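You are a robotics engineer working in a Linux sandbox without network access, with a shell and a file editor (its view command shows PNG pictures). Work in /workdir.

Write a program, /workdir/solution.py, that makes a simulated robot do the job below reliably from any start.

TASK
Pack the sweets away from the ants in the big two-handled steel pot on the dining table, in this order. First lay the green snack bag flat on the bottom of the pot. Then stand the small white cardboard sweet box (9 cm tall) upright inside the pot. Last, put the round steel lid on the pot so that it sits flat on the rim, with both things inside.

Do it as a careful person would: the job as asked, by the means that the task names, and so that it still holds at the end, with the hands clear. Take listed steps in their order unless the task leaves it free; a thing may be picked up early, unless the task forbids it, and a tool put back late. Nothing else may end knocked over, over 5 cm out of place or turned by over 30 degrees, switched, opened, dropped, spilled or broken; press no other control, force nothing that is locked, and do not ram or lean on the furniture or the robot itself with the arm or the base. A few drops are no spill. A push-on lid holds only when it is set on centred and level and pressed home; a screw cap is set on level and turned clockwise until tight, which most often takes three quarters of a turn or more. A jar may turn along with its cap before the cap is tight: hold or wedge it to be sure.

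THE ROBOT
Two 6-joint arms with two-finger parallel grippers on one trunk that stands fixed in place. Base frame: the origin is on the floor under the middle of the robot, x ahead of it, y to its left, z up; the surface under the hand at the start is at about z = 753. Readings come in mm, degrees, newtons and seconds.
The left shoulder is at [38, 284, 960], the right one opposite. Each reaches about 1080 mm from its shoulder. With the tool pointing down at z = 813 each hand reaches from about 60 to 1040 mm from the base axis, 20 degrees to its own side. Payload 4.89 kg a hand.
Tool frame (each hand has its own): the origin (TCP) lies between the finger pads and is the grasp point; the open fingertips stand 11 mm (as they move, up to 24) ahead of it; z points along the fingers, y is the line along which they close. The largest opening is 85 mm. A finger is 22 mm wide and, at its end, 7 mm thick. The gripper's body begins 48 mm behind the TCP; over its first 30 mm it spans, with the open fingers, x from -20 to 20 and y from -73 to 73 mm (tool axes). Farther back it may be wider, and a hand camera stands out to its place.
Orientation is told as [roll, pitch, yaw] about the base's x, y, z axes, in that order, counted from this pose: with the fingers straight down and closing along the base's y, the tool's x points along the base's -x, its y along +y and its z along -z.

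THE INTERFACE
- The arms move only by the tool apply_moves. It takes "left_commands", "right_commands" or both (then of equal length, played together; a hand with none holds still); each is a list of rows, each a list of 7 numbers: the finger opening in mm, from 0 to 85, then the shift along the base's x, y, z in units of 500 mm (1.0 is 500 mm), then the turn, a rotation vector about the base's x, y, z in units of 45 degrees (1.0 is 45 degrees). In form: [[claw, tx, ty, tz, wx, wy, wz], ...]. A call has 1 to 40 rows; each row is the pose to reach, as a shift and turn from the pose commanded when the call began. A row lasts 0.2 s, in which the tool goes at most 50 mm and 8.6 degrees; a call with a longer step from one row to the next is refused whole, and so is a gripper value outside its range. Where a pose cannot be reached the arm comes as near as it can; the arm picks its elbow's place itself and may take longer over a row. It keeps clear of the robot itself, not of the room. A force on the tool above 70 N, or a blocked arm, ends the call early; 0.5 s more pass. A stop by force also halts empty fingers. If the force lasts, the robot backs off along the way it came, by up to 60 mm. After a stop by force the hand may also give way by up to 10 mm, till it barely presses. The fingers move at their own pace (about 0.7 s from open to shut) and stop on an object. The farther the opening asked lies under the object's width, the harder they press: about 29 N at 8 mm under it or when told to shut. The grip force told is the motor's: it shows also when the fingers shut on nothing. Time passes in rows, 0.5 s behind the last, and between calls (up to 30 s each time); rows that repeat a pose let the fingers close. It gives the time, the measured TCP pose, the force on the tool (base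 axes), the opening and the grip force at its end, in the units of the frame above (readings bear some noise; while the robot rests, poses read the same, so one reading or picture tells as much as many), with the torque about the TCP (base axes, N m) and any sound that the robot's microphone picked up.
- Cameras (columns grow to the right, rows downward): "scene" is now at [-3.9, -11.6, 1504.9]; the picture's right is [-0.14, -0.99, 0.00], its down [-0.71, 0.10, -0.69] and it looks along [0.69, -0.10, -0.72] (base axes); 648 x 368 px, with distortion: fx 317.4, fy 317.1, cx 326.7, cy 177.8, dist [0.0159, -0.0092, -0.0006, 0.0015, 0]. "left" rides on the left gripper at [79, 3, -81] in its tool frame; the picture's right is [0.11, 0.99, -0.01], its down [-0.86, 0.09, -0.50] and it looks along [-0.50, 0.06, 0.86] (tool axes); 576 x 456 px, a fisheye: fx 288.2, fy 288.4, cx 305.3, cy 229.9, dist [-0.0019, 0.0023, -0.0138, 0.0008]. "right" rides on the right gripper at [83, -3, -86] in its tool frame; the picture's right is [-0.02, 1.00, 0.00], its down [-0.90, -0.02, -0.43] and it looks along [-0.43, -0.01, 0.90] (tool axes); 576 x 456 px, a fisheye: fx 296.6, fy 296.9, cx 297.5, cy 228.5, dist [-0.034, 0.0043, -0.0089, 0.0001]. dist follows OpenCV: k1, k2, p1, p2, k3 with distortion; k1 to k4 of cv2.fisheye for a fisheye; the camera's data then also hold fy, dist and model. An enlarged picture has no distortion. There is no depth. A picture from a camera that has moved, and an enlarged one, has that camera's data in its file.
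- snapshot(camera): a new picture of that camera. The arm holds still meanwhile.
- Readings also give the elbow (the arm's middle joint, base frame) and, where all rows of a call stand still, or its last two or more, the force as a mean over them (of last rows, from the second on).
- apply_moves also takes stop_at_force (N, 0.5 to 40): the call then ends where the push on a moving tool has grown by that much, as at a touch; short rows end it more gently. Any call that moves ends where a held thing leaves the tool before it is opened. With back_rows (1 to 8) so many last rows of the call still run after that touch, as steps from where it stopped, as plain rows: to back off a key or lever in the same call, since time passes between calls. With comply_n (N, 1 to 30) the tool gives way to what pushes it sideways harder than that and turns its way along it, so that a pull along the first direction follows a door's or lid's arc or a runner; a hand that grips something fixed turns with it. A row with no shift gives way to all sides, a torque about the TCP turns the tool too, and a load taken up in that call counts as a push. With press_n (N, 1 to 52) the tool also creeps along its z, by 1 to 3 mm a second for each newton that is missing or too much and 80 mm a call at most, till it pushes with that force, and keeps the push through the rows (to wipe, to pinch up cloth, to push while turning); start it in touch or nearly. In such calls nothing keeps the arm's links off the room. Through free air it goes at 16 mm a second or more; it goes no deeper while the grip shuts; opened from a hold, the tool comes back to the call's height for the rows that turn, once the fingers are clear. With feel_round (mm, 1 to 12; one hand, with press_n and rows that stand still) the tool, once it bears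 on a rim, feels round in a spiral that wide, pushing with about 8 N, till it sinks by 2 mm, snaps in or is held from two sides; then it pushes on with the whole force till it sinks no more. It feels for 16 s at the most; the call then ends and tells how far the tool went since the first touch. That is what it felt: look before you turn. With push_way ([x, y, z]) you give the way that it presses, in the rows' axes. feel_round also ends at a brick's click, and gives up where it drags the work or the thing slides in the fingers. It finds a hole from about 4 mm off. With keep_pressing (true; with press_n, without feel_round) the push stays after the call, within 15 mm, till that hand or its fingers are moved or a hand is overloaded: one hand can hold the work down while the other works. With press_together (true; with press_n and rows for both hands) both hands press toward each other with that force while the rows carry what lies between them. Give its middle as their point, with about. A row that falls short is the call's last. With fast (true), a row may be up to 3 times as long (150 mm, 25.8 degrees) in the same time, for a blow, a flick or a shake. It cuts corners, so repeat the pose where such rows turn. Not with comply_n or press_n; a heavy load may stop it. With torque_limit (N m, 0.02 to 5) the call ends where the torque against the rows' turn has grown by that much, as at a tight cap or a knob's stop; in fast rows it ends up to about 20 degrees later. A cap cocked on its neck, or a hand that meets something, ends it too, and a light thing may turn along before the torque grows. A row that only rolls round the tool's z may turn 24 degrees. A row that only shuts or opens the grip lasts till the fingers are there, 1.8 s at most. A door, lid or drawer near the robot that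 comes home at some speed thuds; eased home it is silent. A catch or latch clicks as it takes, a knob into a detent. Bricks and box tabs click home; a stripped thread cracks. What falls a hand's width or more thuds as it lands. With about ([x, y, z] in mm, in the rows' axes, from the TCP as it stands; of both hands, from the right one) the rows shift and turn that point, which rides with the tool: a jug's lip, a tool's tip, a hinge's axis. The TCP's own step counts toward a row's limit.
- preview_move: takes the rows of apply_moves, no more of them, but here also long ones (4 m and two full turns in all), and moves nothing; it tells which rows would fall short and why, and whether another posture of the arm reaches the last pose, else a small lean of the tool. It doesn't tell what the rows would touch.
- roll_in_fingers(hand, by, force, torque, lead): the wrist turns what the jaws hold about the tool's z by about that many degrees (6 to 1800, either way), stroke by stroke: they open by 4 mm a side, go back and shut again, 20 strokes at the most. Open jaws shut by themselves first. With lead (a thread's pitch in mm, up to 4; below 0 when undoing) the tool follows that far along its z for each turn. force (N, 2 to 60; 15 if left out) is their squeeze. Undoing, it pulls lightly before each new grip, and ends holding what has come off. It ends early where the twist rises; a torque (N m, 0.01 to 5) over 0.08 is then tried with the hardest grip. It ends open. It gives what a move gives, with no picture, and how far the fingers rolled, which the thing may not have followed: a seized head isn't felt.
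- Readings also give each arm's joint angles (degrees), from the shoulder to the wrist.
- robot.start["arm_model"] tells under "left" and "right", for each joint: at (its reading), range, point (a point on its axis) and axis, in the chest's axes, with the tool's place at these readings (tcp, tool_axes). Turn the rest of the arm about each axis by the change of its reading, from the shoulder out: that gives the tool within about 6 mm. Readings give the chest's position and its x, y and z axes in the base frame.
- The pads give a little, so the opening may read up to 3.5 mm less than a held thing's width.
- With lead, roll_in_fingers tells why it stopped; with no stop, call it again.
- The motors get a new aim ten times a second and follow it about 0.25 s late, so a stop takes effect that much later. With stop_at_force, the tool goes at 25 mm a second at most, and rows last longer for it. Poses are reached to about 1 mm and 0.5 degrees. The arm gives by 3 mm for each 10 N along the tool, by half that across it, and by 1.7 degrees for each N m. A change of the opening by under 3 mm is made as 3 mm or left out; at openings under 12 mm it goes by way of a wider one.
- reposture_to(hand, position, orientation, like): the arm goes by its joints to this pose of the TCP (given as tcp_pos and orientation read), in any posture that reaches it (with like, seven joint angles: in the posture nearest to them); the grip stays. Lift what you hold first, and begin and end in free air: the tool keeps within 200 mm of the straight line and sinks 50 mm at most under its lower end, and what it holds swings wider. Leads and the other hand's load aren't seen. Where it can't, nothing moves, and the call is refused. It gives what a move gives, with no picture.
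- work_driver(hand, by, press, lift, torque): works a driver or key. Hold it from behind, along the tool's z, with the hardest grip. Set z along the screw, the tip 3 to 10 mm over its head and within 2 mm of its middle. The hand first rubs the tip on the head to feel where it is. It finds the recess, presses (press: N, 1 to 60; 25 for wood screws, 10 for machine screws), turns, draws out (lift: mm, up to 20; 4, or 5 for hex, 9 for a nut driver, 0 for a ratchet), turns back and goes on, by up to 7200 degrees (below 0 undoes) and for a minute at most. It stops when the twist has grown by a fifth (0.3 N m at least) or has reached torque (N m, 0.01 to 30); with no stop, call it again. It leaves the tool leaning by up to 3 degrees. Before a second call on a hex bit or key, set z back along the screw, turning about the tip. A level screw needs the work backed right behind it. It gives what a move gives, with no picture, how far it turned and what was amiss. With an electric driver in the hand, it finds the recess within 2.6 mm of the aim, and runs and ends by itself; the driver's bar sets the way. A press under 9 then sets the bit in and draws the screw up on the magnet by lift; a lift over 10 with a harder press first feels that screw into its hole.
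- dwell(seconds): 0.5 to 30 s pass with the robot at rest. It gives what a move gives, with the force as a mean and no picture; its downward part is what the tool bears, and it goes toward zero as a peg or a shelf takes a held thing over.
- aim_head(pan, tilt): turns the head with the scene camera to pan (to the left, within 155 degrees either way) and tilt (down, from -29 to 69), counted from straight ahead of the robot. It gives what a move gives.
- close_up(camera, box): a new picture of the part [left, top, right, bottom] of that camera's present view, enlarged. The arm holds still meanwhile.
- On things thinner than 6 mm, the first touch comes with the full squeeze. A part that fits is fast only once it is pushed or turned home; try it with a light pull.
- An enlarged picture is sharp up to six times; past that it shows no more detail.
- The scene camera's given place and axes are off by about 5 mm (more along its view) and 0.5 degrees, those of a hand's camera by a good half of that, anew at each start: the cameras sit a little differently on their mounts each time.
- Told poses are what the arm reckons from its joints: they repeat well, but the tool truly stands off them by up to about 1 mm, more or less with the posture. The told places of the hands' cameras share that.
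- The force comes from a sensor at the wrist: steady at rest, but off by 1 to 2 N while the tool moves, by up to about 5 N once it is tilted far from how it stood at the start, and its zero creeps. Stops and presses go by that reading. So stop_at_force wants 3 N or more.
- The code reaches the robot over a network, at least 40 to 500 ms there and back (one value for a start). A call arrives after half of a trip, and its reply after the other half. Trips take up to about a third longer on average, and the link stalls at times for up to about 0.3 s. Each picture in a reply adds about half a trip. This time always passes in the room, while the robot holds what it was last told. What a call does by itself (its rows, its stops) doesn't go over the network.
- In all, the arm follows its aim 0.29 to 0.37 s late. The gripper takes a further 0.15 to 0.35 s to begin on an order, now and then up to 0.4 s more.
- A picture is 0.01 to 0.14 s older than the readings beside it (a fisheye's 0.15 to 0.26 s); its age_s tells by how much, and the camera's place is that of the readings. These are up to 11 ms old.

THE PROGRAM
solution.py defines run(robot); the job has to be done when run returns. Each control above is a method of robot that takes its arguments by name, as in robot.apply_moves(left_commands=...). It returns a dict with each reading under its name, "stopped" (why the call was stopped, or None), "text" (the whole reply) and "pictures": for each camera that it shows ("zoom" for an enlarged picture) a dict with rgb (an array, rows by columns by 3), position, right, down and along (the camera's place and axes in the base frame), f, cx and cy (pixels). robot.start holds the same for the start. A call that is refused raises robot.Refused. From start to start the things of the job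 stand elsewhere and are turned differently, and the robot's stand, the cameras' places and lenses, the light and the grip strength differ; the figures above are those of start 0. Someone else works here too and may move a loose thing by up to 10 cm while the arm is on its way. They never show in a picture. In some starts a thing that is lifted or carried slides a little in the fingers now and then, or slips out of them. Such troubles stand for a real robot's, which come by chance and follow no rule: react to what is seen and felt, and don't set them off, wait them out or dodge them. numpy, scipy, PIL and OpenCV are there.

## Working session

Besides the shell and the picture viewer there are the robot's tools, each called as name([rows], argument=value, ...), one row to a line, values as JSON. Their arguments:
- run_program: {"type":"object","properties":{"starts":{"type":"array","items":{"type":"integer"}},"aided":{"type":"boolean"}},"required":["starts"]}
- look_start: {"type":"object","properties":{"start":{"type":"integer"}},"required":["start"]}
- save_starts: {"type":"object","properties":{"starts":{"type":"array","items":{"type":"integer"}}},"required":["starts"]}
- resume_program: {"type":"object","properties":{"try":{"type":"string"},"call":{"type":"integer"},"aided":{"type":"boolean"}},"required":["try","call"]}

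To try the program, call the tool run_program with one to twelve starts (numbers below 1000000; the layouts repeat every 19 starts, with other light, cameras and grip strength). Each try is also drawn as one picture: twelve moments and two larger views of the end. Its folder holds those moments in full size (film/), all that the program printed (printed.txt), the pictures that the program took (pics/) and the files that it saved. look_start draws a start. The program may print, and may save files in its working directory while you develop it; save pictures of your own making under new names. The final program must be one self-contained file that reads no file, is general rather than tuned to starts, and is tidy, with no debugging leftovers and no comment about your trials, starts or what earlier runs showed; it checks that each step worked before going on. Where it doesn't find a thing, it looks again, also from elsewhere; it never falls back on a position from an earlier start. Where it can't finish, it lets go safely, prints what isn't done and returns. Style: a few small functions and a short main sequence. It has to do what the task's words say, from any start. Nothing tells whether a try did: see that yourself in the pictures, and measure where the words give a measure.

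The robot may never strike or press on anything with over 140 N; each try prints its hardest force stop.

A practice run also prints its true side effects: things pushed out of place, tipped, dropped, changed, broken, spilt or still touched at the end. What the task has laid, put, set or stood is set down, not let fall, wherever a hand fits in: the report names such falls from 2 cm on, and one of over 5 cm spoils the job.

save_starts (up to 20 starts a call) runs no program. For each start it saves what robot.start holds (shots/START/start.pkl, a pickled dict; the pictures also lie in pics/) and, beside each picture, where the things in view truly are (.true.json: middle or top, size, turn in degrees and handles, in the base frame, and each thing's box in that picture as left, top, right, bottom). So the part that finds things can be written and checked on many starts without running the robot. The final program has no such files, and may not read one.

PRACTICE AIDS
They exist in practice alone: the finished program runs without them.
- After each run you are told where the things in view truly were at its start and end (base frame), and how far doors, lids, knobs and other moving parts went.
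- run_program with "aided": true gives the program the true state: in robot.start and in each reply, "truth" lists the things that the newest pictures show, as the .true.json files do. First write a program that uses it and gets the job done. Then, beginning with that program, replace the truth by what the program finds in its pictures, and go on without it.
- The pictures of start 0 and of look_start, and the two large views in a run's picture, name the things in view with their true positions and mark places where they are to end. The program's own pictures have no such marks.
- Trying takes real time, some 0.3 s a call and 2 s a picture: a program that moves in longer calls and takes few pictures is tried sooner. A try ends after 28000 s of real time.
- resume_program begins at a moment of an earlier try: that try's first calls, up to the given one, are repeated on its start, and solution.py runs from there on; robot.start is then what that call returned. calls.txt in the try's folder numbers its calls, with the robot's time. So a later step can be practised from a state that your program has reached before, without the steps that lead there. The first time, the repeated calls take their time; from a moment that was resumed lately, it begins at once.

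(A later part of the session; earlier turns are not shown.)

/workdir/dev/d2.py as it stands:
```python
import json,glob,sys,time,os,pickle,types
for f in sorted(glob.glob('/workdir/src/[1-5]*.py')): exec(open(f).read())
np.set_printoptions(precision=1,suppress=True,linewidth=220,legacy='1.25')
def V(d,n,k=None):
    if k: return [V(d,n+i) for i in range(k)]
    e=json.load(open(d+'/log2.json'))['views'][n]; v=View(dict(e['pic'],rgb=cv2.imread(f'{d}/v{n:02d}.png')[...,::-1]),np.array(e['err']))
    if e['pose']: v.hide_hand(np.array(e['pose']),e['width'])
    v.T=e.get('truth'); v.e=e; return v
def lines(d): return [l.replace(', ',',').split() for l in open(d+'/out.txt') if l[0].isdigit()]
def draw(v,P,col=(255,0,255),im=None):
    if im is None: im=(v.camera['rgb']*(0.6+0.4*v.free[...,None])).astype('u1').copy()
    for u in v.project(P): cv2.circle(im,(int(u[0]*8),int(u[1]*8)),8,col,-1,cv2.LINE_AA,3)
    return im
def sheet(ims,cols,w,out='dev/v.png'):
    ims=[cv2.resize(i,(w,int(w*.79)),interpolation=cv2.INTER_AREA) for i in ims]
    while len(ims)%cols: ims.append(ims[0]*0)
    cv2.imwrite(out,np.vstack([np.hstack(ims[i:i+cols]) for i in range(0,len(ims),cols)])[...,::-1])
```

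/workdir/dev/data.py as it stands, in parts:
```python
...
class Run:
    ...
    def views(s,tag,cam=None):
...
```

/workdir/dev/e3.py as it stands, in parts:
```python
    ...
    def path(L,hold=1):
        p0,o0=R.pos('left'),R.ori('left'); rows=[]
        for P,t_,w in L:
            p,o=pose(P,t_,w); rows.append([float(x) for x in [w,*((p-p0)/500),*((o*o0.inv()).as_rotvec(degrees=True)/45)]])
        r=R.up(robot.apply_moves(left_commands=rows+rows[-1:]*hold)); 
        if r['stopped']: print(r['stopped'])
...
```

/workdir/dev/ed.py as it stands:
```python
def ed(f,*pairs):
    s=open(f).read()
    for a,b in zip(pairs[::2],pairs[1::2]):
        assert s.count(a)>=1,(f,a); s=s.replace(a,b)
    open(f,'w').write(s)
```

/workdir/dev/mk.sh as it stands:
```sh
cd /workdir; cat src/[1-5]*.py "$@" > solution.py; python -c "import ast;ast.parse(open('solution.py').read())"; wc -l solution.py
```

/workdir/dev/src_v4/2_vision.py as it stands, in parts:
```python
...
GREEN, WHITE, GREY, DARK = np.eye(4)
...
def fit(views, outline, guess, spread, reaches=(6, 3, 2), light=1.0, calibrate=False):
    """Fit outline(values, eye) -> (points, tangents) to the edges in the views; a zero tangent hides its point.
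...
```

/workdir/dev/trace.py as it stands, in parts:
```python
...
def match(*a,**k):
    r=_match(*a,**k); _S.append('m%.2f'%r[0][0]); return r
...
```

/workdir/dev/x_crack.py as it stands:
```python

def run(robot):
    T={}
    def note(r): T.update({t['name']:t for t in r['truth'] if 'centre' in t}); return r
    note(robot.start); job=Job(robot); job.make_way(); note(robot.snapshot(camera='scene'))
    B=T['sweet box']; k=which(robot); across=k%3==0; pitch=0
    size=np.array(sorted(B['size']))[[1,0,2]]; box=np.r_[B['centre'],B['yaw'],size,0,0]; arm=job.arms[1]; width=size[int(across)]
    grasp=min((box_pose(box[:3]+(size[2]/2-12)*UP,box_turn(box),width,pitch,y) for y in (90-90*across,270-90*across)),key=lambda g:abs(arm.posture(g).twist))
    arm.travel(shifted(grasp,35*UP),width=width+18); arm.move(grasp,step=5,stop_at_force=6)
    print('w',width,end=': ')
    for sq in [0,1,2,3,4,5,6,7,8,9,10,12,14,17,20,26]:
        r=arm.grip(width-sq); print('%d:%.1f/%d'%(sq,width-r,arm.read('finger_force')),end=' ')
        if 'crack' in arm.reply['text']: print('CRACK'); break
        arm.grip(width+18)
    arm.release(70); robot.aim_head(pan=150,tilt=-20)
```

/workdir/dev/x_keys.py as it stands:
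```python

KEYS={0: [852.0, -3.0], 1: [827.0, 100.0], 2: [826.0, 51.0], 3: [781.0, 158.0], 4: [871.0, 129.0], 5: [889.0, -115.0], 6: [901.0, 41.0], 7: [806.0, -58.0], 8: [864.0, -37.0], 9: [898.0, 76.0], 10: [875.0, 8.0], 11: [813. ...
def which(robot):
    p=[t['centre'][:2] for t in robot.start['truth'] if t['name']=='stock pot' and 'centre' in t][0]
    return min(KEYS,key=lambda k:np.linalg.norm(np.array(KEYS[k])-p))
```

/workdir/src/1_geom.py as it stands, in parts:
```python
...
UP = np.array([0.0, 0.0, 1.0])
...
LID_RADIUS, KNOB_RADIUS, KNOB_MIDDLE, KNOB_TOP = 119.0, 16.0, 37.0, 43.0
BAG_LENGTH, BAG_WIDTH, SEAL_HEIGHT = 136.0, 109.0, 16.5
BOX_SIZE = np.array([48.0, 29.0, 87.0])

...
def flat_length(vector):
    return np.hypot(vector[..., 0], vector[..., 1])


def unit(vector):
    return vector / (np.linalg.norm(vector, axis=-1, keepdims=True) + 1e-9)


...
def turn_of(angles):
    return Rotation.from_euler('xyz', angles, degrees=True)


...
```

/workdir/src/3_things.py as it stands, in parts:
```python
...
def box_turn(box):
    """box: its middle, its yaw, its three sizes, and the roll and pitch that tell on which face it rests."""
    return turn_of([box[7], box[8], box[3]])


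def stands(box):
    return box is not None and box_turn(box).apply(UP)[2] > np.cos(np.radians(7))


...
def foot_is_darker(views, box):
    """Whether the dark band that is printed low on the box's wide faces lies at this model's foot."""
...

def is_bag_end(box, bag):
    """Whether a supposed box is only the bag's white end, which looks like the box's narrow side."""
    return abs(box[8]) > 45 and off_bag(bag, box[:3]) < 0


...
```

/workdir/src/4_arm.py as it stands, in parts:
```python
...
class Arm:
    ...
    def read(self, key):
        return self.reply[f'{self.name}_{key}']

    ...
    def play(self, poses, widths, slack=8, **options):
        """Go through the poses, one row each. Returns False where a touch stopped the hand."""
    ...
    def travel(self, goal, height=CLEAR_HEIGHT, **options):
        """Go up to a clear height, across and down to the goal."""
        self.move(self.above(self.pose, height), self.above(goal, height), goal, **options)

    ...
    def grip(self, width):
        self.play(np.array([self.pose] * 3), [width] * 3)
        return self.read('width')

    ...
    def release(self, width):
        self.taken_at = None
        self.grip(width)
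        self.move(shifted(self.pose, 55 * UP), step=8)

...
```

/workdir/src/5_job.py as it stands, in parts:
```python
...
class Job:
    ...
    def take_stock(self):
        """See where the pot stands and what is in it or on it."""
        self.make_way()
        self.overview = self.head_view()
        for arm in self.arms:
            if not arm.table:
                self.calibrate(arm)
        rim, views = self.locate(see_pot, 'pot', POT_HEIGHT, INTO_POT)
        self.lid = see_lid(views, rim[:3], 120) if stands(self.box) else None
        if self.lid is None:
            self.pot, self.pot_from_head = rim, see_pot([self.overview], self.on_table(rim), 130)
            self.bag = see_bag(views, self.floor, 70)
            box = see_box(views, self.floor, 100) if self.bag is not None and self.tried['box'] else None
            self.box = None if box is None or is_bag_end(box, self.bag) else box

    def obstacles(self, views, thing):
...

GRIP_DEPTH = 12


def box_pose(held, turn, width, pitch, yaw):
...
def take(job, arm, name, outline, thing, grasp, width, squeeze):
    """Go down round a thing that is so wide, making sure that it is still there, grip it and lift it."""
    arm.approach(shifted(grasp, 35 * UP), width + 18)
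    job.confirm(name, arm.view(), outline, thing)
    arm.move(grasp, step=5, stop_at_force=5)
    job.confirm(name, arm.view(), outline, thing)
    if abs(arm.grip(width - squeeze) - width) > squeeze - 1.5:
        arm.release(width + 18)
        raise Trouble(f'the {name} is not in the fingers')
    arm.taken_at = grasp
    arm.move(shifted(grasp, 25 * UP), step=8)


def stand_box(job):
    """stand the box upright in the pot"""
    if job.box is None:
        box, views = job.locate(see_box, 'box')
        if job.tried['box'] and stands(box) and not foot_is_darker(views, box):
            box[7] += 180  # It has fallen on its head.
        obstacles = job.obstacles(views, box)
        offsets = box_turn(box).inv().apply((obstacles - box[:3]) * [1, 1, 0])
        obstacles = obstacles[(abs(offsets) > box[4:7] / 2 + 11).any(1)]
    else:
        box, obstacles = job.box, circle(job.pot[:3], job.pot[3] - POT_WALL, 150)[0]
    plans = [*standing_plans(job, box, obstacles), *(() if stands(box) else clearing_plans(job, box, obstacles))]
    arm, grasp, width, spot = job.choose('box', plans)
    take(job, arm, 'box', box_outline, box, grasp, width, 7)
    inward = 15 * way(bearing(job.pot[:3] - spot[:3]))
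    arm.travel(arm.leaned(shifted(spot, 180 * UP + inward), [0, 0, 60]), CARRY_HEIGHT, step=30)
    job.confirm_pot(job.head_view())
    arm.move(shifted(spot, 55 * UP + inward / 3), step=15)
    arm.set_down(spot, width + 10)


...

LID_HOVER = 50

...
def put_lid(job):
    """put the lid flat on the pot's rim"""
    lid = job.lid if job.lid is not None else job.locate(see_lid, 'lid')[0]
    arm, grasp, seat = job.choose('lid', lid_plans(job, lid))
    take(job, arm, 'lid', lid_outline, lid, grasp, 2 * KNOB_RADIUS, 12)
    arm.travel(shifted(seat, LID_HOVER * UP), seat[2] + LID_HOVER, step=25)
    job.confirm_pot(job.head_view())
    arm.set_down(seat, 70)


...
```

run_program(starts=[49,51,47,64,67,70,75,78,79,53,45,52], aided=true)

```text
start 49: the program crashed; ended at 21 s after 10 calls; force stops 0; side effects: gum box broken; the hand isn't clear of gum box; picture: runs/038_start49/film.png
truly, at the start (base frame, mm): coconut candy bag middle [483.0, -240.0, 770.0]; sweet box middle [519.0, -444.0, 801.0], turned 101.0 degrees; pot lid middle [552.0, 5.0, 777.0], turned 90.0 degrees; stock pot middle [813.0, -151.0, 831.0], turned 94.0 degrees; vitamin tub middle [654.0, -500.0, 932.0], turned 41.0 degrees; milk powder tin middle [650.0, -503.0, 834.0], turned 40.0 degrees; tea box middle [415.0, -511.0, 798.0], turned 87.0 degrees
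truly, at the end (base frame, mm): coconut candy bag middle [483.0, -240.0, 770.0]; sweet box middle [519.0, -444.0, 801.0], turned 101.0 degrees; pot lid middle [552.0, 5.0, 777.0], turned 90.0 degrees; stock pot middle [813.0, -151.0, 831.0], turned 94.0 degrees; tea box middle [415.0, -511.0, 798.0], turned 87.0 degrees; milk powder tin middle [650.0, -503.0, 834.0], turned 40.0 degrees; vitamin tub middle [654.0, -500.0, 932.0], turned 41.0 degrees; small glass middle [413.0, -577.0, 798.0], turned 72.0 degrees; tea glass middle [752.0, -364.0, 811.0], turned 68.0 degrees; omelette plate middle [848.0, -500.0, 770.0], turned 85.0 degrees
w 50.0: 0:-0.2/0 1:0.5/0 Traceback (most recent call last):
  File "<frozen runpy>", line 203, in _run_module_as_main
  File "<frozen runpy>", line 88, in _run_code
  File "solution.py", line 972, in run
    r=arm.grip(width-sq); print('%d:%.1f/%d'%(sq,width-r,arm.read('finger_force')),end=' ')
  File "solution.py", line 544, in grip
    self.play(np.array([self.pose] * 3), [width] * 3)
    ~~~~~~~~~^^^^^^^^^^^^^^^^^^^^^^^^^^^^^^^^^^^^^^^^
  File "solution.py", line 502, in play
    raise Trouble('the load slipped out of the fingers')
<run_path>.Trouble: the load slipped out of the fingers

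start 51: the program ran to its end; ended at 71 s after 31 calls; force stops 0; side effects: gum box broken; picture: runs/038_start51/film.png
truly, at the start (base frame, mm): coconut candy bag middle [497.0, -225.0, 755.0]; sweet box middle [453.0, -391.0, 785.0], turned 154.0 degrees; pot lid middle [557.0, 28.0, 762.0], turned 105.0 degrees; stock pot middle [809.0, -72.0, 816.0], turned 84.0 degrees; vitamin tub middle [684.0, -399.0, 919.0], turned 99.0 degrees; milk powder tin middle [685.0, -404.0, 820.0], turned 99.0 degrees; tea box middle [463.0, -503.0, 783.0], turned 94.0 degrees; tea glass middle [777.0, -321.0, 796.0], turned 85.0 degrees; small glass middle [490.0, -570.0, 783.0], turned 80.0 degrees
truly, at the end (base frame, mm): coconut candy bag middle [497.0, -225.0, 755.0]; sweet box middle [453.0, -391.0, 785.0], turned 154.0 degrees; pot lid middle [557.0, 28.0, 762.0], turned 105.0 degrees; stock pot middle [809.0, -72.0, 816.0], turned 84.0 degrees; tea box middle [463.0, -503.0, 783.0], turned 94.0 degrees; small glass middle [490.0, -570.0, 783.0], turned 80.0 degrees; vitamin tub middle [684.0, -399.0, 919.0], turned 99.0 degrees; milk powder tin middle [685.0, -404.0, 820.0], turned 99.0 degrees; tea glass middle [777.0, -321.0, 796.0], turned 85.0 degrees
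w 49.0: 0:-0.2/0 1:0.2/1 2:0.2/6 3:0.6/7 4:0.6/11 5:1.0/15 6:1.0/19 7:1.0/23 8:1.4/24 9:1.8/24 10:2.6/25 12:5.0/25 CRACK

start 47: the program ran to its end; ended at 85 s after 40 calls; force stops 0; side effects: none; picture: runs/038_start47/film.png
truly, at the start (base frame, mm): coconut candy bag middle [576.0, -86.0, 773.0]; sweet box middle [561.0, -249.0, 802.0], turned -110.0 degrees; pot lid middle [593.0, 168.0, 781.0], turned 114.0 degrees; stock pot middle [898.0, 76.0, 835.0], turned 89.0 degrees; vitamin tub middle [736.0, -306.0, 943.0], turned 53.0 degrees; tea box middle [563.0, -351.0, 800.0], turned 120.0 degrees; milk powder tin middle [733.0, -310.0, 841.0], turned 53.0 degrees; small glass middle [571.0, -430.0, 802.0], turned 82.0 degrees
truly, at the end (base frame, mm): coconut candy bag middle [576.0, -86.0, 773.0]; sweet box middle [560.0, -249.0, 802.0], turned -110.0 degrees; pot lid middle [593.0, 168.0, 781.0], turned 114.0 degrees; stock pot middle [898.0, 76.0, 835.0], turned 89.0 degrees; tea box middle [563.0, -351.0, 800.0], turned 120.0 degrees; vitamin tub middle [736.0, -306.0, 943.0], turned 53.0 degrees; milk powder tin middle [733.0, -310.0, 841.0], turned 53.0 degrees; small glass middle [571.0, -430.0, 802.0], turned 82.0 degrees; tea glass middle [856.0, -152.0, 815.0], turned 86.0 degrees; omelette plate middle [968.0, -302.0, 772.0], turned 78.0 degrees
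w 28.0: 0:-0.3/0 1:-0.1/2 2:-0.1/6 3:-0.1/9 4:0.4/14 5:0.4/18 6:0.4/22 7:0.4/26 8:0.9/32 9:1.1/34 10:1.1/30 12:1.6/36 14:1.6/37 17:1.6/38 20:1.6/37 26:1.6/37

start 64: the program crashed; ended at 20 s after 10 calls; force stops 0; side effects: gum box is still touched; picture: runs/038_start64/film.png
truly, at the start (base frame, mm): coconut candy bag middle [484.0, -205.0, 770.0]; sweet box middle [460.0, -342.0, 800.0], turned -74.0 degrees; pot lid middle [531.0, 47.0, 778.0], turned 79.0 degrees; stock pot middle [806.0, -58.0, 831.0], turned 98.0 degrees; vitamin tub middle [594.0, -426.0, 936.0], turned 138.0 degrees; milk powder tin middle [598.0, -429.0, 836.0], turned 138.0 degrees; tea box middle [450.0, -483.0, 798.0], turned 94.0 degrees; tea glass middle [761.0, -313.0, 811.0], turned 125.0 degrees; small glass middle [476.0, -548.0, 799.0], turned 107.0 degrees
truly, at the end (base frame, mm): coconut candy bag middle [484.0, -205.0, 770.0]; sweet box middle [460.0, -342.0, 800.0], turned -74.0 degrees; pot lid middle [531.0, 47.0, 778.0], turned 79.0 degrees; stock pot middle [806.0, -58.0, 831.0], turned 98.0 degrees; tea box middle [450.0, -483.0, 798.0], turned 94.0 degrees; milk powder tin middle [598.0, -429.0, 836.0], turned 138.0 degrees; vitamin tub middle [594.0, -426.0, 936.0], turned 138.0 degrees; small glass middle [476.0, -548.0, 799.0], turned 107.0 degrees; tea glass middle [761.0, -313.0, 811.0], turned 125.0 degrees; omelette plate middle [879.0, -416.0, 770.0], turned 92.0 degrees
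w 49.0: 0:-0.1/0 1:0.2/1 Traceback (most recent call last):
  File "<frozen runpy>", line 203, in _run_module_as_main
  File "<frozen runpy>", line 88, in _run_code
  File "solution.py", line 972, in run
    r=arm.grip(width-sq); print('%d:%.1f/%d'%(sq,width-r,arm.read('finger_force')),end=' ')
  File "solution.py", line 544, in grip
    self.play(np.array([self.pose] * 3), [width] * 3)
    ~~~~~~~~~^^^^^^^^^^^^^^^^^^^^^^^^^^^^^^^^^^^^^^^^
  File "solution.py", line 502, in play
    raise Trouble('the load slipped out of the fingers')
<run_path>.Trouble: the load slipped out of the fingers

start 67: the program ran to its end; ended at 65 s after 29 calls; force stops 0; side effects: gum box broken; picture: runs/038_start67/film.png
truly, at the start (base frame, mm): coconut candy bag middle [573.0, -169.0, 755.0]; sweet box middle [685.0, -242.0, 783.0], turned -155.0 degrees; pot lid middle [605.0, 99.0, 763.0], turned 107.0 degrees; stock pot middle [875.0, 8.0, 816.0], turned 103.0 degrees; vitamin tub middle [817.0, -376.0, 916.0], turned 137.0 degrees; tea box middle [569.0, -447.0, 781.0], turned 106.0 degrees; tea glass middle [796.0, -231.0, 796.0], turned 138.0 degrees; milk powder tin middle [820.0, -379.0, 819.0], turned 137.0 degrees
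truly, at the end (base frame, mm): coconut candy bag middle [573.0, -169.0, 755.0]; sweet box middle [685.0, -242.0, 783.0], turned -155.0 degrees; pot lid middle [605.0, 99.0, 763.0], turned 107.0 degrees; stock pot middle [875.0, 8.0, 816.0], turned 103.0 degrees; tea glass middle [796.0, -231.0, 796.0], turned 138.0 degrees; vitamin tub middle [817.0, -376.0, 916.0], turned 137.0 degrees; milk powder tin middle [820.0, -379.0, 819.0], turned 137.0 degrees; tea box middle [569.0, -447.0, 781.0], turned 106.0 degrees; small glass middle [595.0, -513.0, 784.0], turned 94.0 degrees; omelette plate middle [986.0, -343.0, 755.0], turned 98.0 degrees
w 47.0: 0:-0.2/0 1:0.2/1 2:0.2/5 3:0.6/11 4:1.0/15 5:1.0/19 6:1.4/25 7:1.9/22 8:3.3/23 9:3.3/30 10:4.2/25 CRACK

start 70: the program ran to its end; ended at 68 s after 31 calls; force stops 0; side effects: gum box broken; picture: runs/038_start70/film.png
truly, at the start (base frame, mm): coconut candy bag middle [497.0, -225.0, 755.0]; sweet box middle [453.0, -391.0, 785.0], turned 154.0 degrees; pot lid middle [557.0, 28.0, 762.0], turned 105.0 degrees; stock pot middle [809.0, -72.0, 816.0], turned 84.0 degrees; vitamin tub middle [684.0, -400.0, 919.0], turned 99.0 degrees; milk powder tin middle [685.0, -404.0, 820.0], turned 99.0 degrees; tea box middle [463.0, -503.0, 783.0], turned 94.0 degrees; tea glass middle [777.0, -322.0, 796.0], turned 85.0 degrees; small glass middle [490.0, -570.0, 783.0], turned 80.0 degrees
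truly, at the end (base frame, mm): coconut candy bag middle [497.0, -225.0, 755.0]; sweet box middle [454.0, -391.0, 785.0], turned 154.0 degrees; pot lid middle [557.0, 28.0, 762.0], turned 105.0 degrees; stock pot middle [809.0, -72.0, 816.0], turned 84.0 degrees; tea box middle [463.0, -503.0, 783.0], turned 94.0 degrees; small glass middle [490.0, -570.0, 783.0], turned 80.0 degrees; vitamin tub middle [684.0, -400.0, 919.0], turned 99.0 degrees; milk powder tin middle [685.0, -404.0, 820.0], turned 99.0 degrees; tea glass middle [777.0, -322.0, 796.0], turned 85.0 degrees
w 49.0: 0:-0.1/0 1:0.2/2 2:0.2/6 3:0.6/7 4:0.6/10 5:1.0/14 6:1.0/18 7:1.0/22 8:1.0/23 9:1.8/23 10:3.0/24 12:4.5/33 CRACK

start 75: the program ran to its end; ended at 82 s after 33 calls; force stops 0; side effects: gum box broken; picture: runs/038_start75/film.png
truly, at the start (base frame, mm): coconut candy bag middle [616.0, 7.0, 769.0]; sweet box middle [672.0, -122.0, 797.0], turned 56.0 degrees; pot lid middle [648.0, 254.0, 776.0], turned 85.0 degrees; stock pot middle [910.0, 166.0, 830.0], turned 101.0 degrees; vitamin tub middle [806.0, -220.0, 938.0], turned 137.0 degrees; tea box middle [608.0, -261.0, 795.0], turned 158.0 degrees
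truly, at the end (base frame, mm): coconut candy bag middle [616.0, 7.0, 769.0]; sweet box middle [673.0, -122.0, 797.0], turned 56.0 degrees; pot lid middle [648.0, 254.0, 776.0], turned 85.0 degrees; stock pot middle [910.0, 166.0, 830.0], turned 101.0 degrees; vitamin tub middle [806.0, -220.0, 938.0], turned 137.0 degrees; milk powder tin middle [810.0, -223.0, 836.0], turned 137.0 degrees; tea box middle [608.0, -261.0, 795.0], turned 158.0 degrees; tea glass middle [873.0, -55.0, 810.0], turned 105.0 degrees; small glass middle [613.0, -338.0, 798.0], turned 83.0 degrees; omelette plate middle [1025.0, -178.0, 768.0], turned 96.0 degrees
w 28.0: 0:-0.3/0 1:0.1/2 2:0.1/4 3:0.1/8 4:0.4/11 5:0.4/14 6:0.4/17 7:0.4/18 8:1.2/18 9:1.6/23 10:2.7/19 12:3.1/28 14:3.7/30 CRACK

start 78: the program crashed; ended at 26 s after 10 calls; force stops 0; side effects: gum box is still touched; picture: runs/038_start78/film.png
truly, at the start (base frame, mm): coconut candy bag middle [518.0, -111.0, 760.0]; sweet box middle [598.0, -200.0, 791.0], turned 27.0 degrees; pot lid middle [542.0, 142.0, 768.0], turned 111.0 degrees; stock pot middle [826.0, 51.0, 821.0], turned 108.0 degrees; vitamin tub middle [741.0, -358.0, 922.0], turned 49.0 degrees; tea glass middle [726.0, -195.0, 801.0], turned 108.0 degrees; milk powder tin middle [738.0, -362.0, 824.0], turned 48.0 degrees; tea box middle [497.0, -385.0, 789.0], turned 78.0 degrees; small glass middle [502.0, -455.0, 789.0], turned 81.0 degrees
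truly, at the end (base frame, mm): coconut candy bag middle [518.0, -111.0, 760.0]; sweet box middle [598.0, -200.0, 791.0], turned 27.0 degrees; pot lid middle [542.0, 142.0, 768.0], turned 111.0 degrees; stock pot middle [826.0, 51.0, 821.0], turned 108.0 degrees; tea glass middle [726.0, -195.0, 801.0], turned 108.0 degrees; milk powder tin middle [738.0, -362.0, 824.0], turned 48.0 degrees; tea box middle [497.0, -385.0, 789.0], turned 78.0 degrees; vitamin tub middle [741.0, -358.0, 922.0], turned 49.0 degrees; small glass middle [502.0, -455.0, 789.0], turned 81.0 degrees; omelette plate middle [889.0, -293.0, 760.0], turned 92.0 degrees
w 50.0: 0:0.0/0 1:0.3/1 Traceback (most recent call last):
  File "<frozen runpy>", line 203, in _run_module_as_main
  File "<frozen runpy>", line 88, in _run_code
  File "solution.py", line 972, in run
    r=arm.grip(width-sq); print('%d:%.1f/%d'%(sq,width-r,arm.read('finger_force')),end=' ')
  File "solution.py", line 544, in grip
    self.play(np.array([self.pose] * 3), [width] * 3)
    ~~~~~~~~~^^^^^^^^^^^^^^^^^^^^^^^^^^^^^^^^^^^^^^^^
  File "solution.py", line 502, in play
    raise Trouble('the load slipped out of the fingers')
<run_path>.Trouble: the load slipped out of the fingers

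start 79: the program ran to its end; ended at 97 s after 40 calls; force stops 0; side effects: none; picture: runs/038_start79/film.png
truly, at the start (base frame, mm): coconut candy bag middle [479.0, -9.0, 770.0]; stock pot top [781.0, 158.0, 761.0], turned 99.0 degrees; sweet box middle [458.0, -116.0, 799.0], turned 163.0 degrees; pot lid middle [507.0, 264.0, 778.0], turned 95.0 degrees; stock pot middle [781.0, 158.0, 831.0], turned 99.0 degrees; vitamin tub middle [638.0, -179.0, 928.0], turned 145.0 degrees; milk powder tin middle [642.0, -182.0, 833.0], turned 144.0 degrees; tea box middle [471.0, -284.0, 796.0], turned 112.0 degrees; tea glass middle [739.0, -69.0, 811.0], turned 82.0 degrees; small glass middle [477.0, -353.0, 799.0], turned 83.0 degrees
truly, at the end (base frame, mm): coconut candy bag middle [479.0, -9.0, 770.0]; stock pot top [781.0, 158.0, 761.0], turned 99.0 degrees; sweet box middle [457.0, -117.0, 799.0], turned 163.0 degrees; pot lid middle [507.0, 264.0, 778.0], turned 95.0 degrees; stock pot middle [781.0, 158.0, 831.0], turned 99.0 degrees; vitamin tub middle [638.0, -179.0, 928.0], turned 145.0 degrees; tea box middle [471.0, -284.0, 796.0], turned 112.0 degrees; milk powder tin middle [642.0, -182.0, 833.0], turned 144.0 degrees; small glass middle [477.0, -353.0, 799.0], turned 83.0 degrees; tea glass middle [739.0, -69.0, 811.0], turned 82.0 degrees
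w 28.0: 0:-0.4/0 1:-0.1/1 2:-0.1/4 3:0.5/10 4:0.5/15 5:0.5/19 6:0.5/24 7:0.5/27 8:0.5/27 9:0.5/27 10:0.5/23 12:0.5/28 14:0.5/28 17:0.5/28 20:0.5/29 26:0.5/28

start 53: the program ran to its end; ended at 87 s after 40 calls; force stops 0; side effects: none; picture: runs/038_start53/film.png
truly, at the start (base frame, mm): coconut candy bag middle [554.0, -130.0, 759.0]; sweet box middle [569.0, -303.0, 789.0], turned -141.0 degrees; pot lid middle [592.0, 121.0, 767.0], turned 86.0 degrees; stock pot middle [850.0, 25.0, 820.0], turned 100.0 degrees; vitamin tub middle [710.0, -345.0, 922.0], turned 62.0 degrees; milk powder tin middle [708.0, -350.0, 824.0], turned 62.0 degrees; tea box middle [542.0, -405.0, 787.0], turned 109.0 degrees; small glass middle [574.0, -473.0, 788.0], turned 80.0 degrees; tea glass middle [825.0, -220.0, 800.0], turned 90.0 degrees
truly, at the end (base frame, mm): coconut candy bag middle [554.0, -130.0, 759.0]; sweet box middle [570.0, -304.0, 789.0], turned -141.0 degrees; pot lid middle [592.0, 121.0, 767.0], turned 86.0 degrees; stock pot middle [850.0, 25.0, 820.0], turned 100.0 degrees; tea box middle [542.0, -405.0, 787.0], turned 109.0 degrees; vitamin tub middle [710.0, -345.0, 922.0], turned 62.0 degrees; milk powder tin middle [708.0, -350.0, 824.0], turned 62.0 degrees; small glass middle [574.0, -473.0, 788.0], turned 80.0 degrees; tea glass middle [825.0, -220.0, 800.0], turned 90.0 degrees; omelette plate middle [960.0, -320.0, 757.0], turned 95.0 degrees
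w 29.0: 0:0.0/0 1:0.0/2 2:0.0/4 3:0.3/7 4:0.3/9 5:0.3/11 6:0.3/14 7:0.3/15 8:0.3/19 9:0.6/24 10:0.6/22 12:0.6/24 14:0.6/24 17:0.6/24 20:0.6/25 26:0.6/25

start 45: the program crashed; ended at 22 s after 10 calls; force stops 0; side effects: gum box is still touched; picture: runs/038_start45/film.png
truly, at the start (base frame, mm): coconut candy bag middle [484.0, -205.0, 770.0]; sweet box middle [460.0, -342.0, 800.0], turned -74.0 degrees; pot lid middle [531.0, 47.0, 778.0], turned 79.0 degrees; stock pot middle [806.0, -58.0, 831.0], turned 98.0 degrees; vitamin tub middle [594.0, -426.0, 936.0], turned 138.0 degrees; milk powder tin middle [598.0, -429.0, 836.0], turned 138.0 degrees; tea box middle [450.0, -483.0, 798.0], turned 94.0 degrees; tea glass middle [761.0, -313.0, 811.0], turned 125.0 degrees; small glass middle [476.0, -548.0, 799.0], turned 107.0 degrees
truly, at the end (base frame, mm): coconut candy bag middle [484.0, -205.0, 770.0]; sweet box middle [460.0, -343.0, 800.0], turned -74.0 degrees; pot lid middle [531.0, 47.0, 778.0], turned 79.0 degrees; stock pot middle [806.0, -58.0, 831.0], turned 98.0 degrees; tea box middle [450.0, -483.0, 798.0], turned 94.0 degrees; milk powder tin middle [598.0, -429.0, 836.0], turned 138.0 degrees; vitamin tub middle [594.0, -426.0, 936.0], turned 138.0 degrees; small glass middle [476.0, -548.0, 799.0], turned 107.0 degrees; tea glass middle [761.0, -313.0, 811.0], turned 125.0 degrees; omelette plate middle [879.0, -416.0, 770.0], turned 92.0 degrees
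w 49.0: 0:-0.3/0 1:0.0/0 Traceback (most recent call last):
  File "<frozen runpy>", line 203, in _run_module_as_main
  File "<frozen runpy>", line 88, in _run_code
  File "solution.py", line 972, in run
    r=arm.grip(width-sq); print('%d:%.1f/%d'%(sq,width-r,arm.read('finger_force')),end=' ')
  File "solution.py", line 544, in grip
    self.play(np.array([self.pose] * 3), [width] * 3)
    ~~~~~~~~~^^^^^^^^^^^^^^^^^^^^^^^^^^^^^^^^^^^^^^^^
  File "solution.py", line 502, in play
    raise Trouble('the load slipped out of the fingers')
<run_path>.Trouble: the load slipped out of the fingers

start 52: the program crashed; ended at 19 s after 8 calls; force stops 0; side effects: gum box is still touched; picture: runs/038_start52/film.png
truly, at the start (base frame, mm): coconut candy bag middle [493.0, -21.0, 765.0]; sweet box middle [548.0, -168.0, 796.0], turned -97.0 degrees; pot lid middle [511.0, 235.0, 773.0], turned 101.0 degrees; stock pot middle [815.0, 142.0, 826.0], turned 95.0 degrees; vitamin tub middle [648.0, -241.0, 931.0], turned 92.0 degrees; milk powder tin middle [648.0, -245.0, 831.0], turned 92.0 degrees; tea box middle [483.0, -298.0, 793.0], turned 118.0 degrees; small glass middle [517.0, -361.0, 794.0], turned 63.0 degrees; tea glass middle [787.0, -92.0, 806.0], turned 55.0 degrees
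truly, at the end (base frame, mm): coconut candy bag middle [493.0, -21.0, 765.0]; sweet box middle [548.0, -168.0, 796.0], turned -97.0 degrees; pot lid middle [511.0, 235.0, 773.0], turned 101.0 degrees; stock pot middle [815.0, 142.0, 826.0], turned 95.0 degrees; milk powder tin middle [648.0, -245.0, 831.0], turned 92.0 degrees; vitamin tub middle [648.0, -241.0, 931.0], turned 92.0 degrees; tea box middle [483.0, -298.0, 793.0], turned 118.0 degrees; small glass middle [517.0, -361.0, 794.0], turned 63.0 degrees; tea glass middle [787.0, -92.0, 806.0], turned 55.0 degrees; omelette plate middle [900.0, -208.0, 765.0], turned 96.0 degrees
w 49.0: 0:-0.8/0 Traceback (most recent call last):
  File "<frozen runpy>", line 203, in _run_module_as_main
  File "<frozen runpy>", line 88, in _run_code
  File "solution.py", line 972, in run
    r=arm.grip(width-sq); print('%d:%.1f/%d'%(sq,width-r,arm.read('finger_force')),end=' ')
  File "solution.py", line 544, in grip
    self.play(np.array([self.pose] * 3), [width] * 3)
    ~~~~~~~~~^^^^^^^^^^^^^^^^^^^^^^^^^^^^^^^^^^^^^^^^
  File "solution.py", line 502, in play
    raise Trouble('the load slipped out of the fingers')
<run_path>.Trouble: the load slipped out of the fingers
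```

```bash
cd /workdir; python - <<'EOF'
import sys; sys.path.insert(0,'dev')
from ed import ed
s=open('dev/x_crack.py').read(); a=s.index("    print('w'")
s=s[:a]+'''    print('w',width,end=': ')
    def go(ws,tag):
        try: arm.play(np.array([arm.pose]*len(ws)),ws)
        except Trouble: print('LEFT',arm.reply['stopped'][:20],end=' '); arm.reply=robot.dwell(seconds=1)
        print('%s:%.1f/%d'%(tag,width-arm.read('width'),arm.read('finger_force')),end=' ')
        if 'crack' in arm.reply['text']: print('CRACK'); return True
    for slow,sq in [(1,q) for q in (1,2,3,4,5,6)]+[(0,q) for q in (1,2,3,4,5,6,7,8,9,10,11,12)]:
        if go([width-sq+d for d in ((9,6,3,0,0,0) if slow else (0,0,0))],'fs'[slow]+str(sq)): break
        arm.grip(width+18)
    arm.release(70); arm.travel(arm.rest+[0,-100,200,0,-70,0],slack=200); robot.aim_head(pan=150,tilt=-20)
'''
open('dev/x_crack.py','w').write(s)
EOF
sh dev/mk.sh dev/x_keys.py dev/x_crack.py; cat runs/038_start49/calls.txt
```

```text
979 solution.py
1 2.9 s apply_moves
2 5.4 s apply_moves
3 5.5 s snapshot
4 8.8 s apply_moves
5 10.9 s apply_moves
6 12.6 s apply_moves
7 14.3 s apply_moves
8 16.0 s apply_moves
9 17.9 s apply_moves
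10 20.5 s apply_moves
```

run_program(starts=[49,64,78,45,52], aided=true)

```text
start 49: the program ran to its end; ended at 94 s after 46 calls; force stops 0; side effects: gum box broken; picture: runs/039_start49/film.png
truly, at the start (base frame, mm): coconut candy bag middle [483.0, -240.0, 770.0]; sweet box middle [519.0, -444.0, 801.0], turned 101.0 degrees; pot lid middle [552.0, 5.0, 777.0], turned 90.0 degrees; stock pot middle [813.0, -151.0, 831.0], turned 94.0 degrees; vitamin tub middle [654.0, -500.0, 932.0], turned 41.0 degrees; milk powder tin middle [650.0, -503.0, 834.0], turned 40.0 degrees; tea box middle [415.0, -511.0, 798.0], turned 87.0 degrees
truly, at the end (base frame, mm): coconut candy bag middle [483.0, -240.0, 770.0]; sweet box middle [519.0, -444.0, 801.0], turned 101.0 degrees; pot lid middle [552.0, 5.0, 777.0], turned 90.0 degrees; stock pot middle [813.0, -151.0, 831.0], turned 94.0 degrees
w 50.0: s1:0.5/1 LEFT stopped in row 6 (ri s2:1.5/0 s3:2.8/0 s4:4.1/0 s5:4.1/2 s6:4.5/6 f1:0.8/0 f2:1.5/0 f3:2.8/0 f4:3.5/0 f5:4.1/2 f6:4.5/6 f7:4.5/10 f8:4.8/15 f9:4.8/19 f10:4.8/23 f11:5.4/25 f12:6.4/23

start 64: the program ran to its end; ended at 93 s after 45 calls; force stops 0; side effects: none; picture: runs/039_start64/film.png
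truly, at the start (base frame, mm): coconut candy bag middle [484.0, -205.0, 770.0]; sweet box middle [460.0, -342.0, 800.0], turned -74.0 degrees; pot lid middle [531.0, 47.0, 778.0], turned 79.0 degrees; stock pot middle [806.0, -58.0, 831.0], turned 98.0 degrees; vitamin tub middle [594.0, -426.0, 936.0], turned 138.0 degrees; milk powder tin middle [598.0, -429.0, 836.0], turned 138.0 degrees; tea box middle [450.0, -483.0, 798.0], turned 94.0 degrees; tea glass middle [761.0, -313.0, 811.0], turned 125.0 degrees; small glass middle [476.0, -548.0, 799.0], turned 107.0 degrees
truly, at the end (base frame, mm): coconut candy bag middle [484.0, -205.0, 770.0]; sweet box middle [460.0, -343.0, 800.0], turned -74.0 degrees; pot lid middle [531.0, 47.0, 778.0], turned 79.0 degrees; stock pot middle [806.0, -58.0, 831.0], turned 98.0 degrees
w 49.0: s1:0.2/0 s2:-7.9/1 s3:1.0/8 s4:1.4/12 s5:1.4/15 s6:1.8/18 f1:0.6/0 f2:1.0/1 f3:1.0/4 f4:1.4/9 f5:1.4/14 f6:1.8/18 f7:1.8/19 f8:1.8/24 f9:2.6/29 f10:3.0/30 f11:3.0/31 f12:3.0/26

start 78: the program ran to its end; ended at 104 s after 41 calls; force stops 0; side effects: gum box broken; picture: runs/039_start78/film.png
truly, at the start (base frame, mm): coconut candy bag middle [518.0, -111.0, 760.0]; sweet box middle [598.0, -200.0, 791.0], turned 27.0 degrees; pot lid middle [542.0, 142.0, 768.0], turned 111.0 degrees; stock pot middle [826.0, 51.0, 821.0], turned 108.0 degrees; vitamin tub middle [741.0, -358.0, 922.0], turned 49.0 degrees; tea glass middle [726.0, -195.0, 801.0], turned 108.0 degrees; milk powder tin middle [738.0, -362.0, 824.0], turned 48.0 degrees; tea box middle [497.0, -385.0, 789.0], turned 78.0 degrees; small glass middle [502.0, -455.0, 789.0], turned 81.0 degrees
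truly, at the end (base frame, mm): coconut candy bag middle [518.0, -111.0, 760.0]; sweet box middle [598.0, -200.0, 791.0], turned 27.0 degrees; pot lid middle [542.0, 142.0, 768.0], turned 111.0 degrees; stock pot middle [826.0, 51.0, 821.0], turned 108.0 degrees
w 50.0: s1:0.3/1 LEFT stopped in row 6 (ri s2:2.1/0 s3:2.1/3 s4:2.4/8 s5:2.8/12 s6:2.8/15 f1:0.3/0 f2:1.7/0 f3:2.1/1 f4:2.4/6 f5:2.8/12 f6:2.8/16 f7:2.8/21 f8:3.1/26 f9:3.1/32 f10:4.5/26 CRACK

start 45: the program ran to its end; ended at 97 s after 44 calls; force stops 0; side effects: gum box broken; picture: runs/039_start45/film.png
truly, at the start (base frame, mm): coconut candy bag middle [484.0, -205.0, 770.0]; sweet box middle [460.0, -342.0, 800.0], turned -74.0 degrees; pot lid middle [531.0, 47.0, 778.0], turned 79.0 degrees; stock pot middle [806.0, -58.0, 831.0], turned 98.0 degrees; vitamin tub middle [594.0, -426.0, 936.0], turned 138.0 degrees; milk powder tin middle [598.0, -429.0, 836.0], turned 138.0 degrees; tea box middle [450.0, -483.0, 798.0], turned 94.0 degrees; tea glass middle [761.0, -313.0, 811.0], turned 125.0 degrees; small glass middle [476.0, -548.0, 799.0], turned 107.0 degrees
truly, at the end (base frame, mm): coconut candy bag middle [484.0, -205.0, 770.0]; sweet box middle [460.0, -342.0, 800.0], turned -74.0 degrees; pot lid middle [531.0, 47.0, 778.0], turned 79.0 degrees; stock pot middle [806.0, -58.0, 831.0], turned 98.0 degrees
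w 49.0: s1:0.7/0 LEFT stopped in row 6 (ri s2:1.4/0 LEFT stopped in row 6 (ri s3:2.1/0 s4:2.8/4 s5:2.8/8 s6:3.1/11 f1:0.7/0 f2:1.7/0 f3:2.1/1 f4:2.8/4 f5:2.8/6 f6:3.1/13 f7:3.1/16 f8:3.4/19 f9:3.4/20 f10:4.1/21 f11:5.1/30 CRACK

start 52: the program ran to its end; ended at 96 s after 45 calls; force stops 0; side effects: none; picture: runs/039_start52/film.png
truly, at the start (base frame, mm): coconut candy bag middle [493.0, -21.0, 765.0]; sweet box middle [548.0, -168.0, 796.0], turned -97.0 degrees; pot lid middle [511.0, 235.0, 773.0], turned 101.0 degrees; stock pot middle [815.0, 142.0, 826.0], turned 95.0 degrees; vitamin tub middle [648.0, -241.0, 931.0], turned 92.0 degrees; milk powder tin middle [648.0, -245.0, 831.0], turned 92.0 degrees; tea box middle [483.0, -298.0, 793.0], turned 118.0 degrees; small glass middle [517.0, -361.0, 794.0], turned 63.0 degrees; tea glass middle [787.0, -92.0, 806.0], turned 55.0 degrees
truly, at the end (base frame, mm): coconut candy bag middle [493.0, -21.0, 765.0]; sweet box middle [548.0, -169.0, 796.0], turned -97.0 degrees; pot lid middle [511.0, 235.0, 773.0], turned 101.0 degrees; stock pot middle [815.0, 142.0, 826.0], turned 95.0 degrees
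w 49.0: s1:0.0/2 s2:0.0/3 s3:0.4/7 s4:0.4/9 s5:0.4/13 s6:0.4/14 f1:0.0/2 f2:0.0/4 f3:0.4/6 f4:0.4/9 f5:0.4/13 f6:0.4/13 f7:0.7/17 f8:0.7/22 f9:0.7/23 f10:0.7/19 f11:0.7/23 f12:0.7/24
```

```bash
cd /workdir; cat > dev/t11.py <<'EOF'
from d2 import *
S={};E={0:[],1:[],2:[]}
for d in sorted(glob.glob('../runs/013_*')+glob.glob('../runs/02[789]_*')+glob.glob('../runs/03[04567]_*')+glob.glob('../runs/0[4-9]*')):
    if not os.path.exists(d+'/log2.json'): continue
    L=json.load(open(d+'/log2.json'))['views']; sz=[e['truth']['sweet box']['size'] for e in L if 'sweet box' in (e.get('truth') or {})]
    if not sz: continue
    S.setdefault(int(d.split('start')[1])%19,set()).add(tuple(map(int,sz[0])))
    for w in lines(d):
        if w[1]=='see_box' and w[3]!='None' and not w[2].endswith('+1'):
            b=np.array(eval(w[3])); E[1 if not stands(b) else 0 if w[2].endswith('+4') else 2].append(b[4:7]-sz[0])
print(S)
for k,e in E.items(): e=np.array(e); print(k,len(e),'mean',e.mean(0),'sd',e.std(0),'min',e.min(0),'max',e.max(0))
EOF
cd dev; python t11.py
```

```text
{0: {(50, 30, 90)}, 2: {(50, 30, 90)}, 3: {(47, 28, 85)}, 10: {(47, 28, 85)}, 11: {(50, 30, 89)}, 12: {(46, 28, 83)}, 13: {(49, 29, 88)}, 14: {(49, 30, 89)}, 15: {(49, 29, 88)}, 16: {(49, 30, 89)}, 17: {(48, 28, 86)}, 18: {(47, 28, 85)}, 1: {(47, 28, 84)}, 4: {(46, 28, 84)}, 8: {(49, 29, 87)}, 5: {(48, 29, 86)}, 6: {(50, 30, 89)}, 7: {(49, 29, 88)}, 9: {(47, 28, 85)}}
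0 60 mean [ 0.2 -0.8 -0.2] sd [0.9 0.6 0.6] min [-3.5 -2.2 -1.8] max [1.4 0.4 1.1]
1 53 mean [-0.1  0.5 -0.7] sd [1.  0.5 0.8] min [-3.2 -1.2 -4.1] max [1.2 1.3 0.5]
2 69 mean [-0.3 -1.6 -0.5] sd [1.  0.7 1.5] min [-4.  -3.2 -4.3] max [3.1 1.  3.1]
```

```bash
cd /workdir; cat > dev/t12.py <<'EOF'
from d2 import *
from multiprocessing import Pool
cv2.setNumThreads(1)
def cands(views, near, span):
    def shape(x, y):
        distance = np.maximum(abs(x) - length / 2, abs(y) - width / 2)
        return distance, [(distance < -2, 0.5 * WHITE + 0.2 * GREY), ((distance > 4) & (distance < 14), -0.5 * WHITE)]
    out=[]
    for k,(roll, pitch) in enumerate(((0, 0), (90, 0), (0, 90))):
        length, width, height = abs(turn_of([roll, pitch, 0]).apply(BOX_SIZE))
        for score, top, yaw in match(views, near + height * UP, span, shape, range(0, 180, 10), extent=65, count=2):
            guess = np.r_[top - height / 2 * UP, yaw, BOX_SIZE, roll, pitch]
            for v,loose in enumerate((1,5) if k else (1,)):
                box, support = fit(views, box_outline, guess, [10, 10, loose, 15, 1, 0.7, 2, loose, loose], (5, 3, 2) if loose==1 else (6,5,3,2))
                out.append([k,v,score,support,*box])
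    return np.array(out)
def one(a):
    d,c=a; views=V(d,c[1][0],len(c[1])); return d,c,views[-1].T.get('sweet box'),cands(views,np.array(c[2]),c[3])
J=[]
for d in sorted(glob.glob('../runs/02[789]_*')+glob.glob('../runs/03[04567]_*')):
    L=json.load(open(d+'/log2.json')); seen=set()
    for c in L['calls']:
        t=(L['views'][c[1][-1]].get('truth') or {}).get('sweet box')
        if c[0]=='see_box' and len(c[1])>1 and t and (len(c[1]),*t['centre']) not in seen: seen.add((len(c[1]),*t['centre'])); J.append((d,c))
print(len(J))
with Pool(2) as p: pickle.dump(p.map(one,J),open('box.pkl','wb'))
EOF
cd dev; time timeout 570 python t12.py
```

```text
175
real	8m17.032s
user	16m13.961s
sys	0m3.560s
```

```bash
cd /workdir/dev; cat > t13.py <<'EOF'
from d2 import *
np.set_printoptions(precision=2)
R=pickle.load(open('box.pkl','rb')); T={};F={}
for d,c,t,C in R:
    there=flat_length(np.subtract(t['centre'],c[2]))<c[3]+15; tag='%s/v%d+%d'%(d[8:].replace('_start','/'),c[1][0],len(c[1]))
    for v in (0,1):
        X=C[(C[:,1]==v)|(C[:,0]==0)]
        ok=np.array([there and np.linalg.norm(x[4:7]-t['centre'])<13 and abs(abs(box_turn(x[4:]).apply(UP)[2])-abs(np.cos(np.radians(t['tilt']))))<.4 for x in X])
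        if there:
            s=X[:,2]+X[:,3]-9*(X[:,3]<.62); i=s.argmax()
            if not ok[i] or s[i]<1.65: print('MISS',v,tag,t['tilt'],X[i,:4],X[ok][:,:4].tolist())
            elif v or X[i,0]: T.setdefault((v,int(X[i,0])),[]).append([X[i,2]+X[i,3],X[i,3],np.linalg.norm(X[i,4:7]-t['centre'])])
        else:
            for x in X: F.setdefault((v,int(x[0])),[]).append([x[2]+x[3],x[3]])
for k in sorted(T): e=np.array(T[k]); print('true',k,len(e),'sum',np.sort(e[:,0])[:4],'sup',np.sort(e[:,1])[:4],'err',np.sort(e[:,2])[-5:])
for k in sorted(F): e=np.array(F[k]); print('false',k,len(e),'sum',np.sort(e[:,0])[-4:],'sup',np.sort(e[:,1])[-4:],'pass',((e[:,0]>1.65)&(e[:,1]>.62)).sum())
EOF
python t13.py
```

```text
MISS 0 035/43/v9+3 92 [1.   0.   0.98 0.67] [[1.0, 0.0, 0.9759891033172607, 0.6655164452360591]]
true (0, 1) 24 sum [1.7  1.95 1.98 2.01] sup [0.69 0.8  0.83 0.87] err [ 2.02  2.8   5.79 12.11 12.16]
true (0, 2) 1 sum [2.5] sup [0.98] err [0.69]
true (1, 0) 82 sum [1.74 1.77 1.8  1.89] sup [0.67 0.75 0.76 0.77] err [3.25 3.6  3.74 3.8  4.47]
true (1, 1) 25 sum [1.85 1.87 1.96 2.11] sup [0.87 0.88 0.91 0.91] err [3.4  3.8  5.09 6.19 6.54]
true (1, 2) 1 sum [2.49] sup [0.97] err [0.58]
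false (0, 0) 134 sum [1.46 1.48 1.49 1.56] sup [0.56 0.57 0.57 0.78] pass 0
false (0, 1) 134 sum [1.31 1.31 1.36 1.41] sup [0.52 0.52 0.53 0.62] pass 0
false (0, 2) 134 sum [1.78 1.78 1.78 1.8 ] sup [0.54 0.54 0.54 0.56] pass 0
false (1, 0) 134 sum [1.46 1.48 1.49 1.56] sup [0.56 0.57 0.57 0.78] pass 0
false (1, 1) 134 sum [1.44 1.45 1.45 1.47] sup [0.62 0.62 0.63 0.67] pass 0
false (1, 2) 134 sum [1.85 1.86 1.86 1.89] sup [0.61 0.62 0.64 0.68] pass 3
```

```bash
cd /workdir && cat > /tmp/e.py <<'EOF'
import sys,re; sys.path.insert(0,'dev')
from ed import ed
s=open('src/3_things.py').read()
s=s[:s.index('def is_bag_end')]+'''# The faces on which the box may rest: roll, pitch, play in height and tilt, least share of the outline on edges.
BOX_RESTS = [(0, 0, 1, 0.62), (90, 0, 5, 0.7), (0, 90, 1, 0.7)]


def see_box(views, near, span):
    def shape(x, y):
        distance = np.maximum(abs(x) - length / 2, abs(y) - width / 2)
        return distance, [(distance < -2, 0.5 * WHITE + 0.2 * GREY), ((distance > 4) & (distance < 14), -0.5 * WHITE)]

    best, best_score = None, 1.65
    for roll, pitch, play, least in BOX_RESTS:
        length, width, height = abs(turn_of([roll, pitch, 0]).apply(BOX_SIZE))
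        spread = [10, 10, play, 15, 1, 0.7, 2, play, play] if len(views) > 1 else [10, 10, 1, 15, 1, 0.7, 2, 0.01, 0.01]
        for score, top, yaw in match(views, near + height * UP, span, shape, range(0, 180, 10), extent=65, count=2):
            box, support = fit(views, box_outline, np.r_[top - height / 2 * UP, yaw, BOX_SIZE, roll, pitch], spread, (5, 4, 3, 2))
            if support > least and score + support > best_score:
                box[3] += 180 * (roll != pitch and not foot_is_darker(views, box))
                box[4:7] = unit(BOX_SIZE) * np.linalg.norm(box[4:7])
                best, best_score = box, score + support
    return best
'''
open('src/3_things.py','w').write(s)
ed('src/1_geom.py',"[48.0, 29.0, 87.0]","[48.2, 28.9, 86.8]")
ed('src/5_job.py','''            box = see_box(views, self.floor, 100) if self.bag is not None and self.tried['box'] else None
            self.box = None if box is None or is_bag_end(box, self.bag) else box
''','''            self.box = see_box(views, self.floor, 100) if self.tried['box'] else None
''',
"GRIP_DEPTH = 12\n","GRIP_DEPTH = 12\nBOX_SQUEEZE = 5.5  # Firm enough to carry the carton, light enough not to dent it.\n",
"grasp, width, 7)","grasp, width, BOX_SQUEEZE)",
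"LID_HOVER = 50","LID_HOVER, KNOB_SQUEEZE = 50, 12","2 * KNOB_RADIUS, 12)","2 * KNOB_RADIUS, KNOB_SQUEEZE)",
"    if abs(arm.grip(width - squeeze) - width) > squeeze - 1.5:","    if not width - squeeze + 1.2 < arm.grip(width - squeeze) < width + 7:")
EOF
python /tmp/e.py; sh dev/mk.sh dev/trace.py; grep -h " grip " runs/02[789]*/out.txt runs/030*/out.txt | awk '$5<1{printf "%.1f\n",$4-$3}' | sort -n | uniq -c | tr '\n' ' '
```

```text
1026 solution.py
      1 -0.6       2 -0.5       6 -0.4       1 -0.3       6 -0.2      17 -0.1      13 0.0       9 0.1      17 0.2       8 0.3      13 0.4       7 0.5       8 0.6       6 0.7       4 0.8       3 0.9       1 1.0 
```

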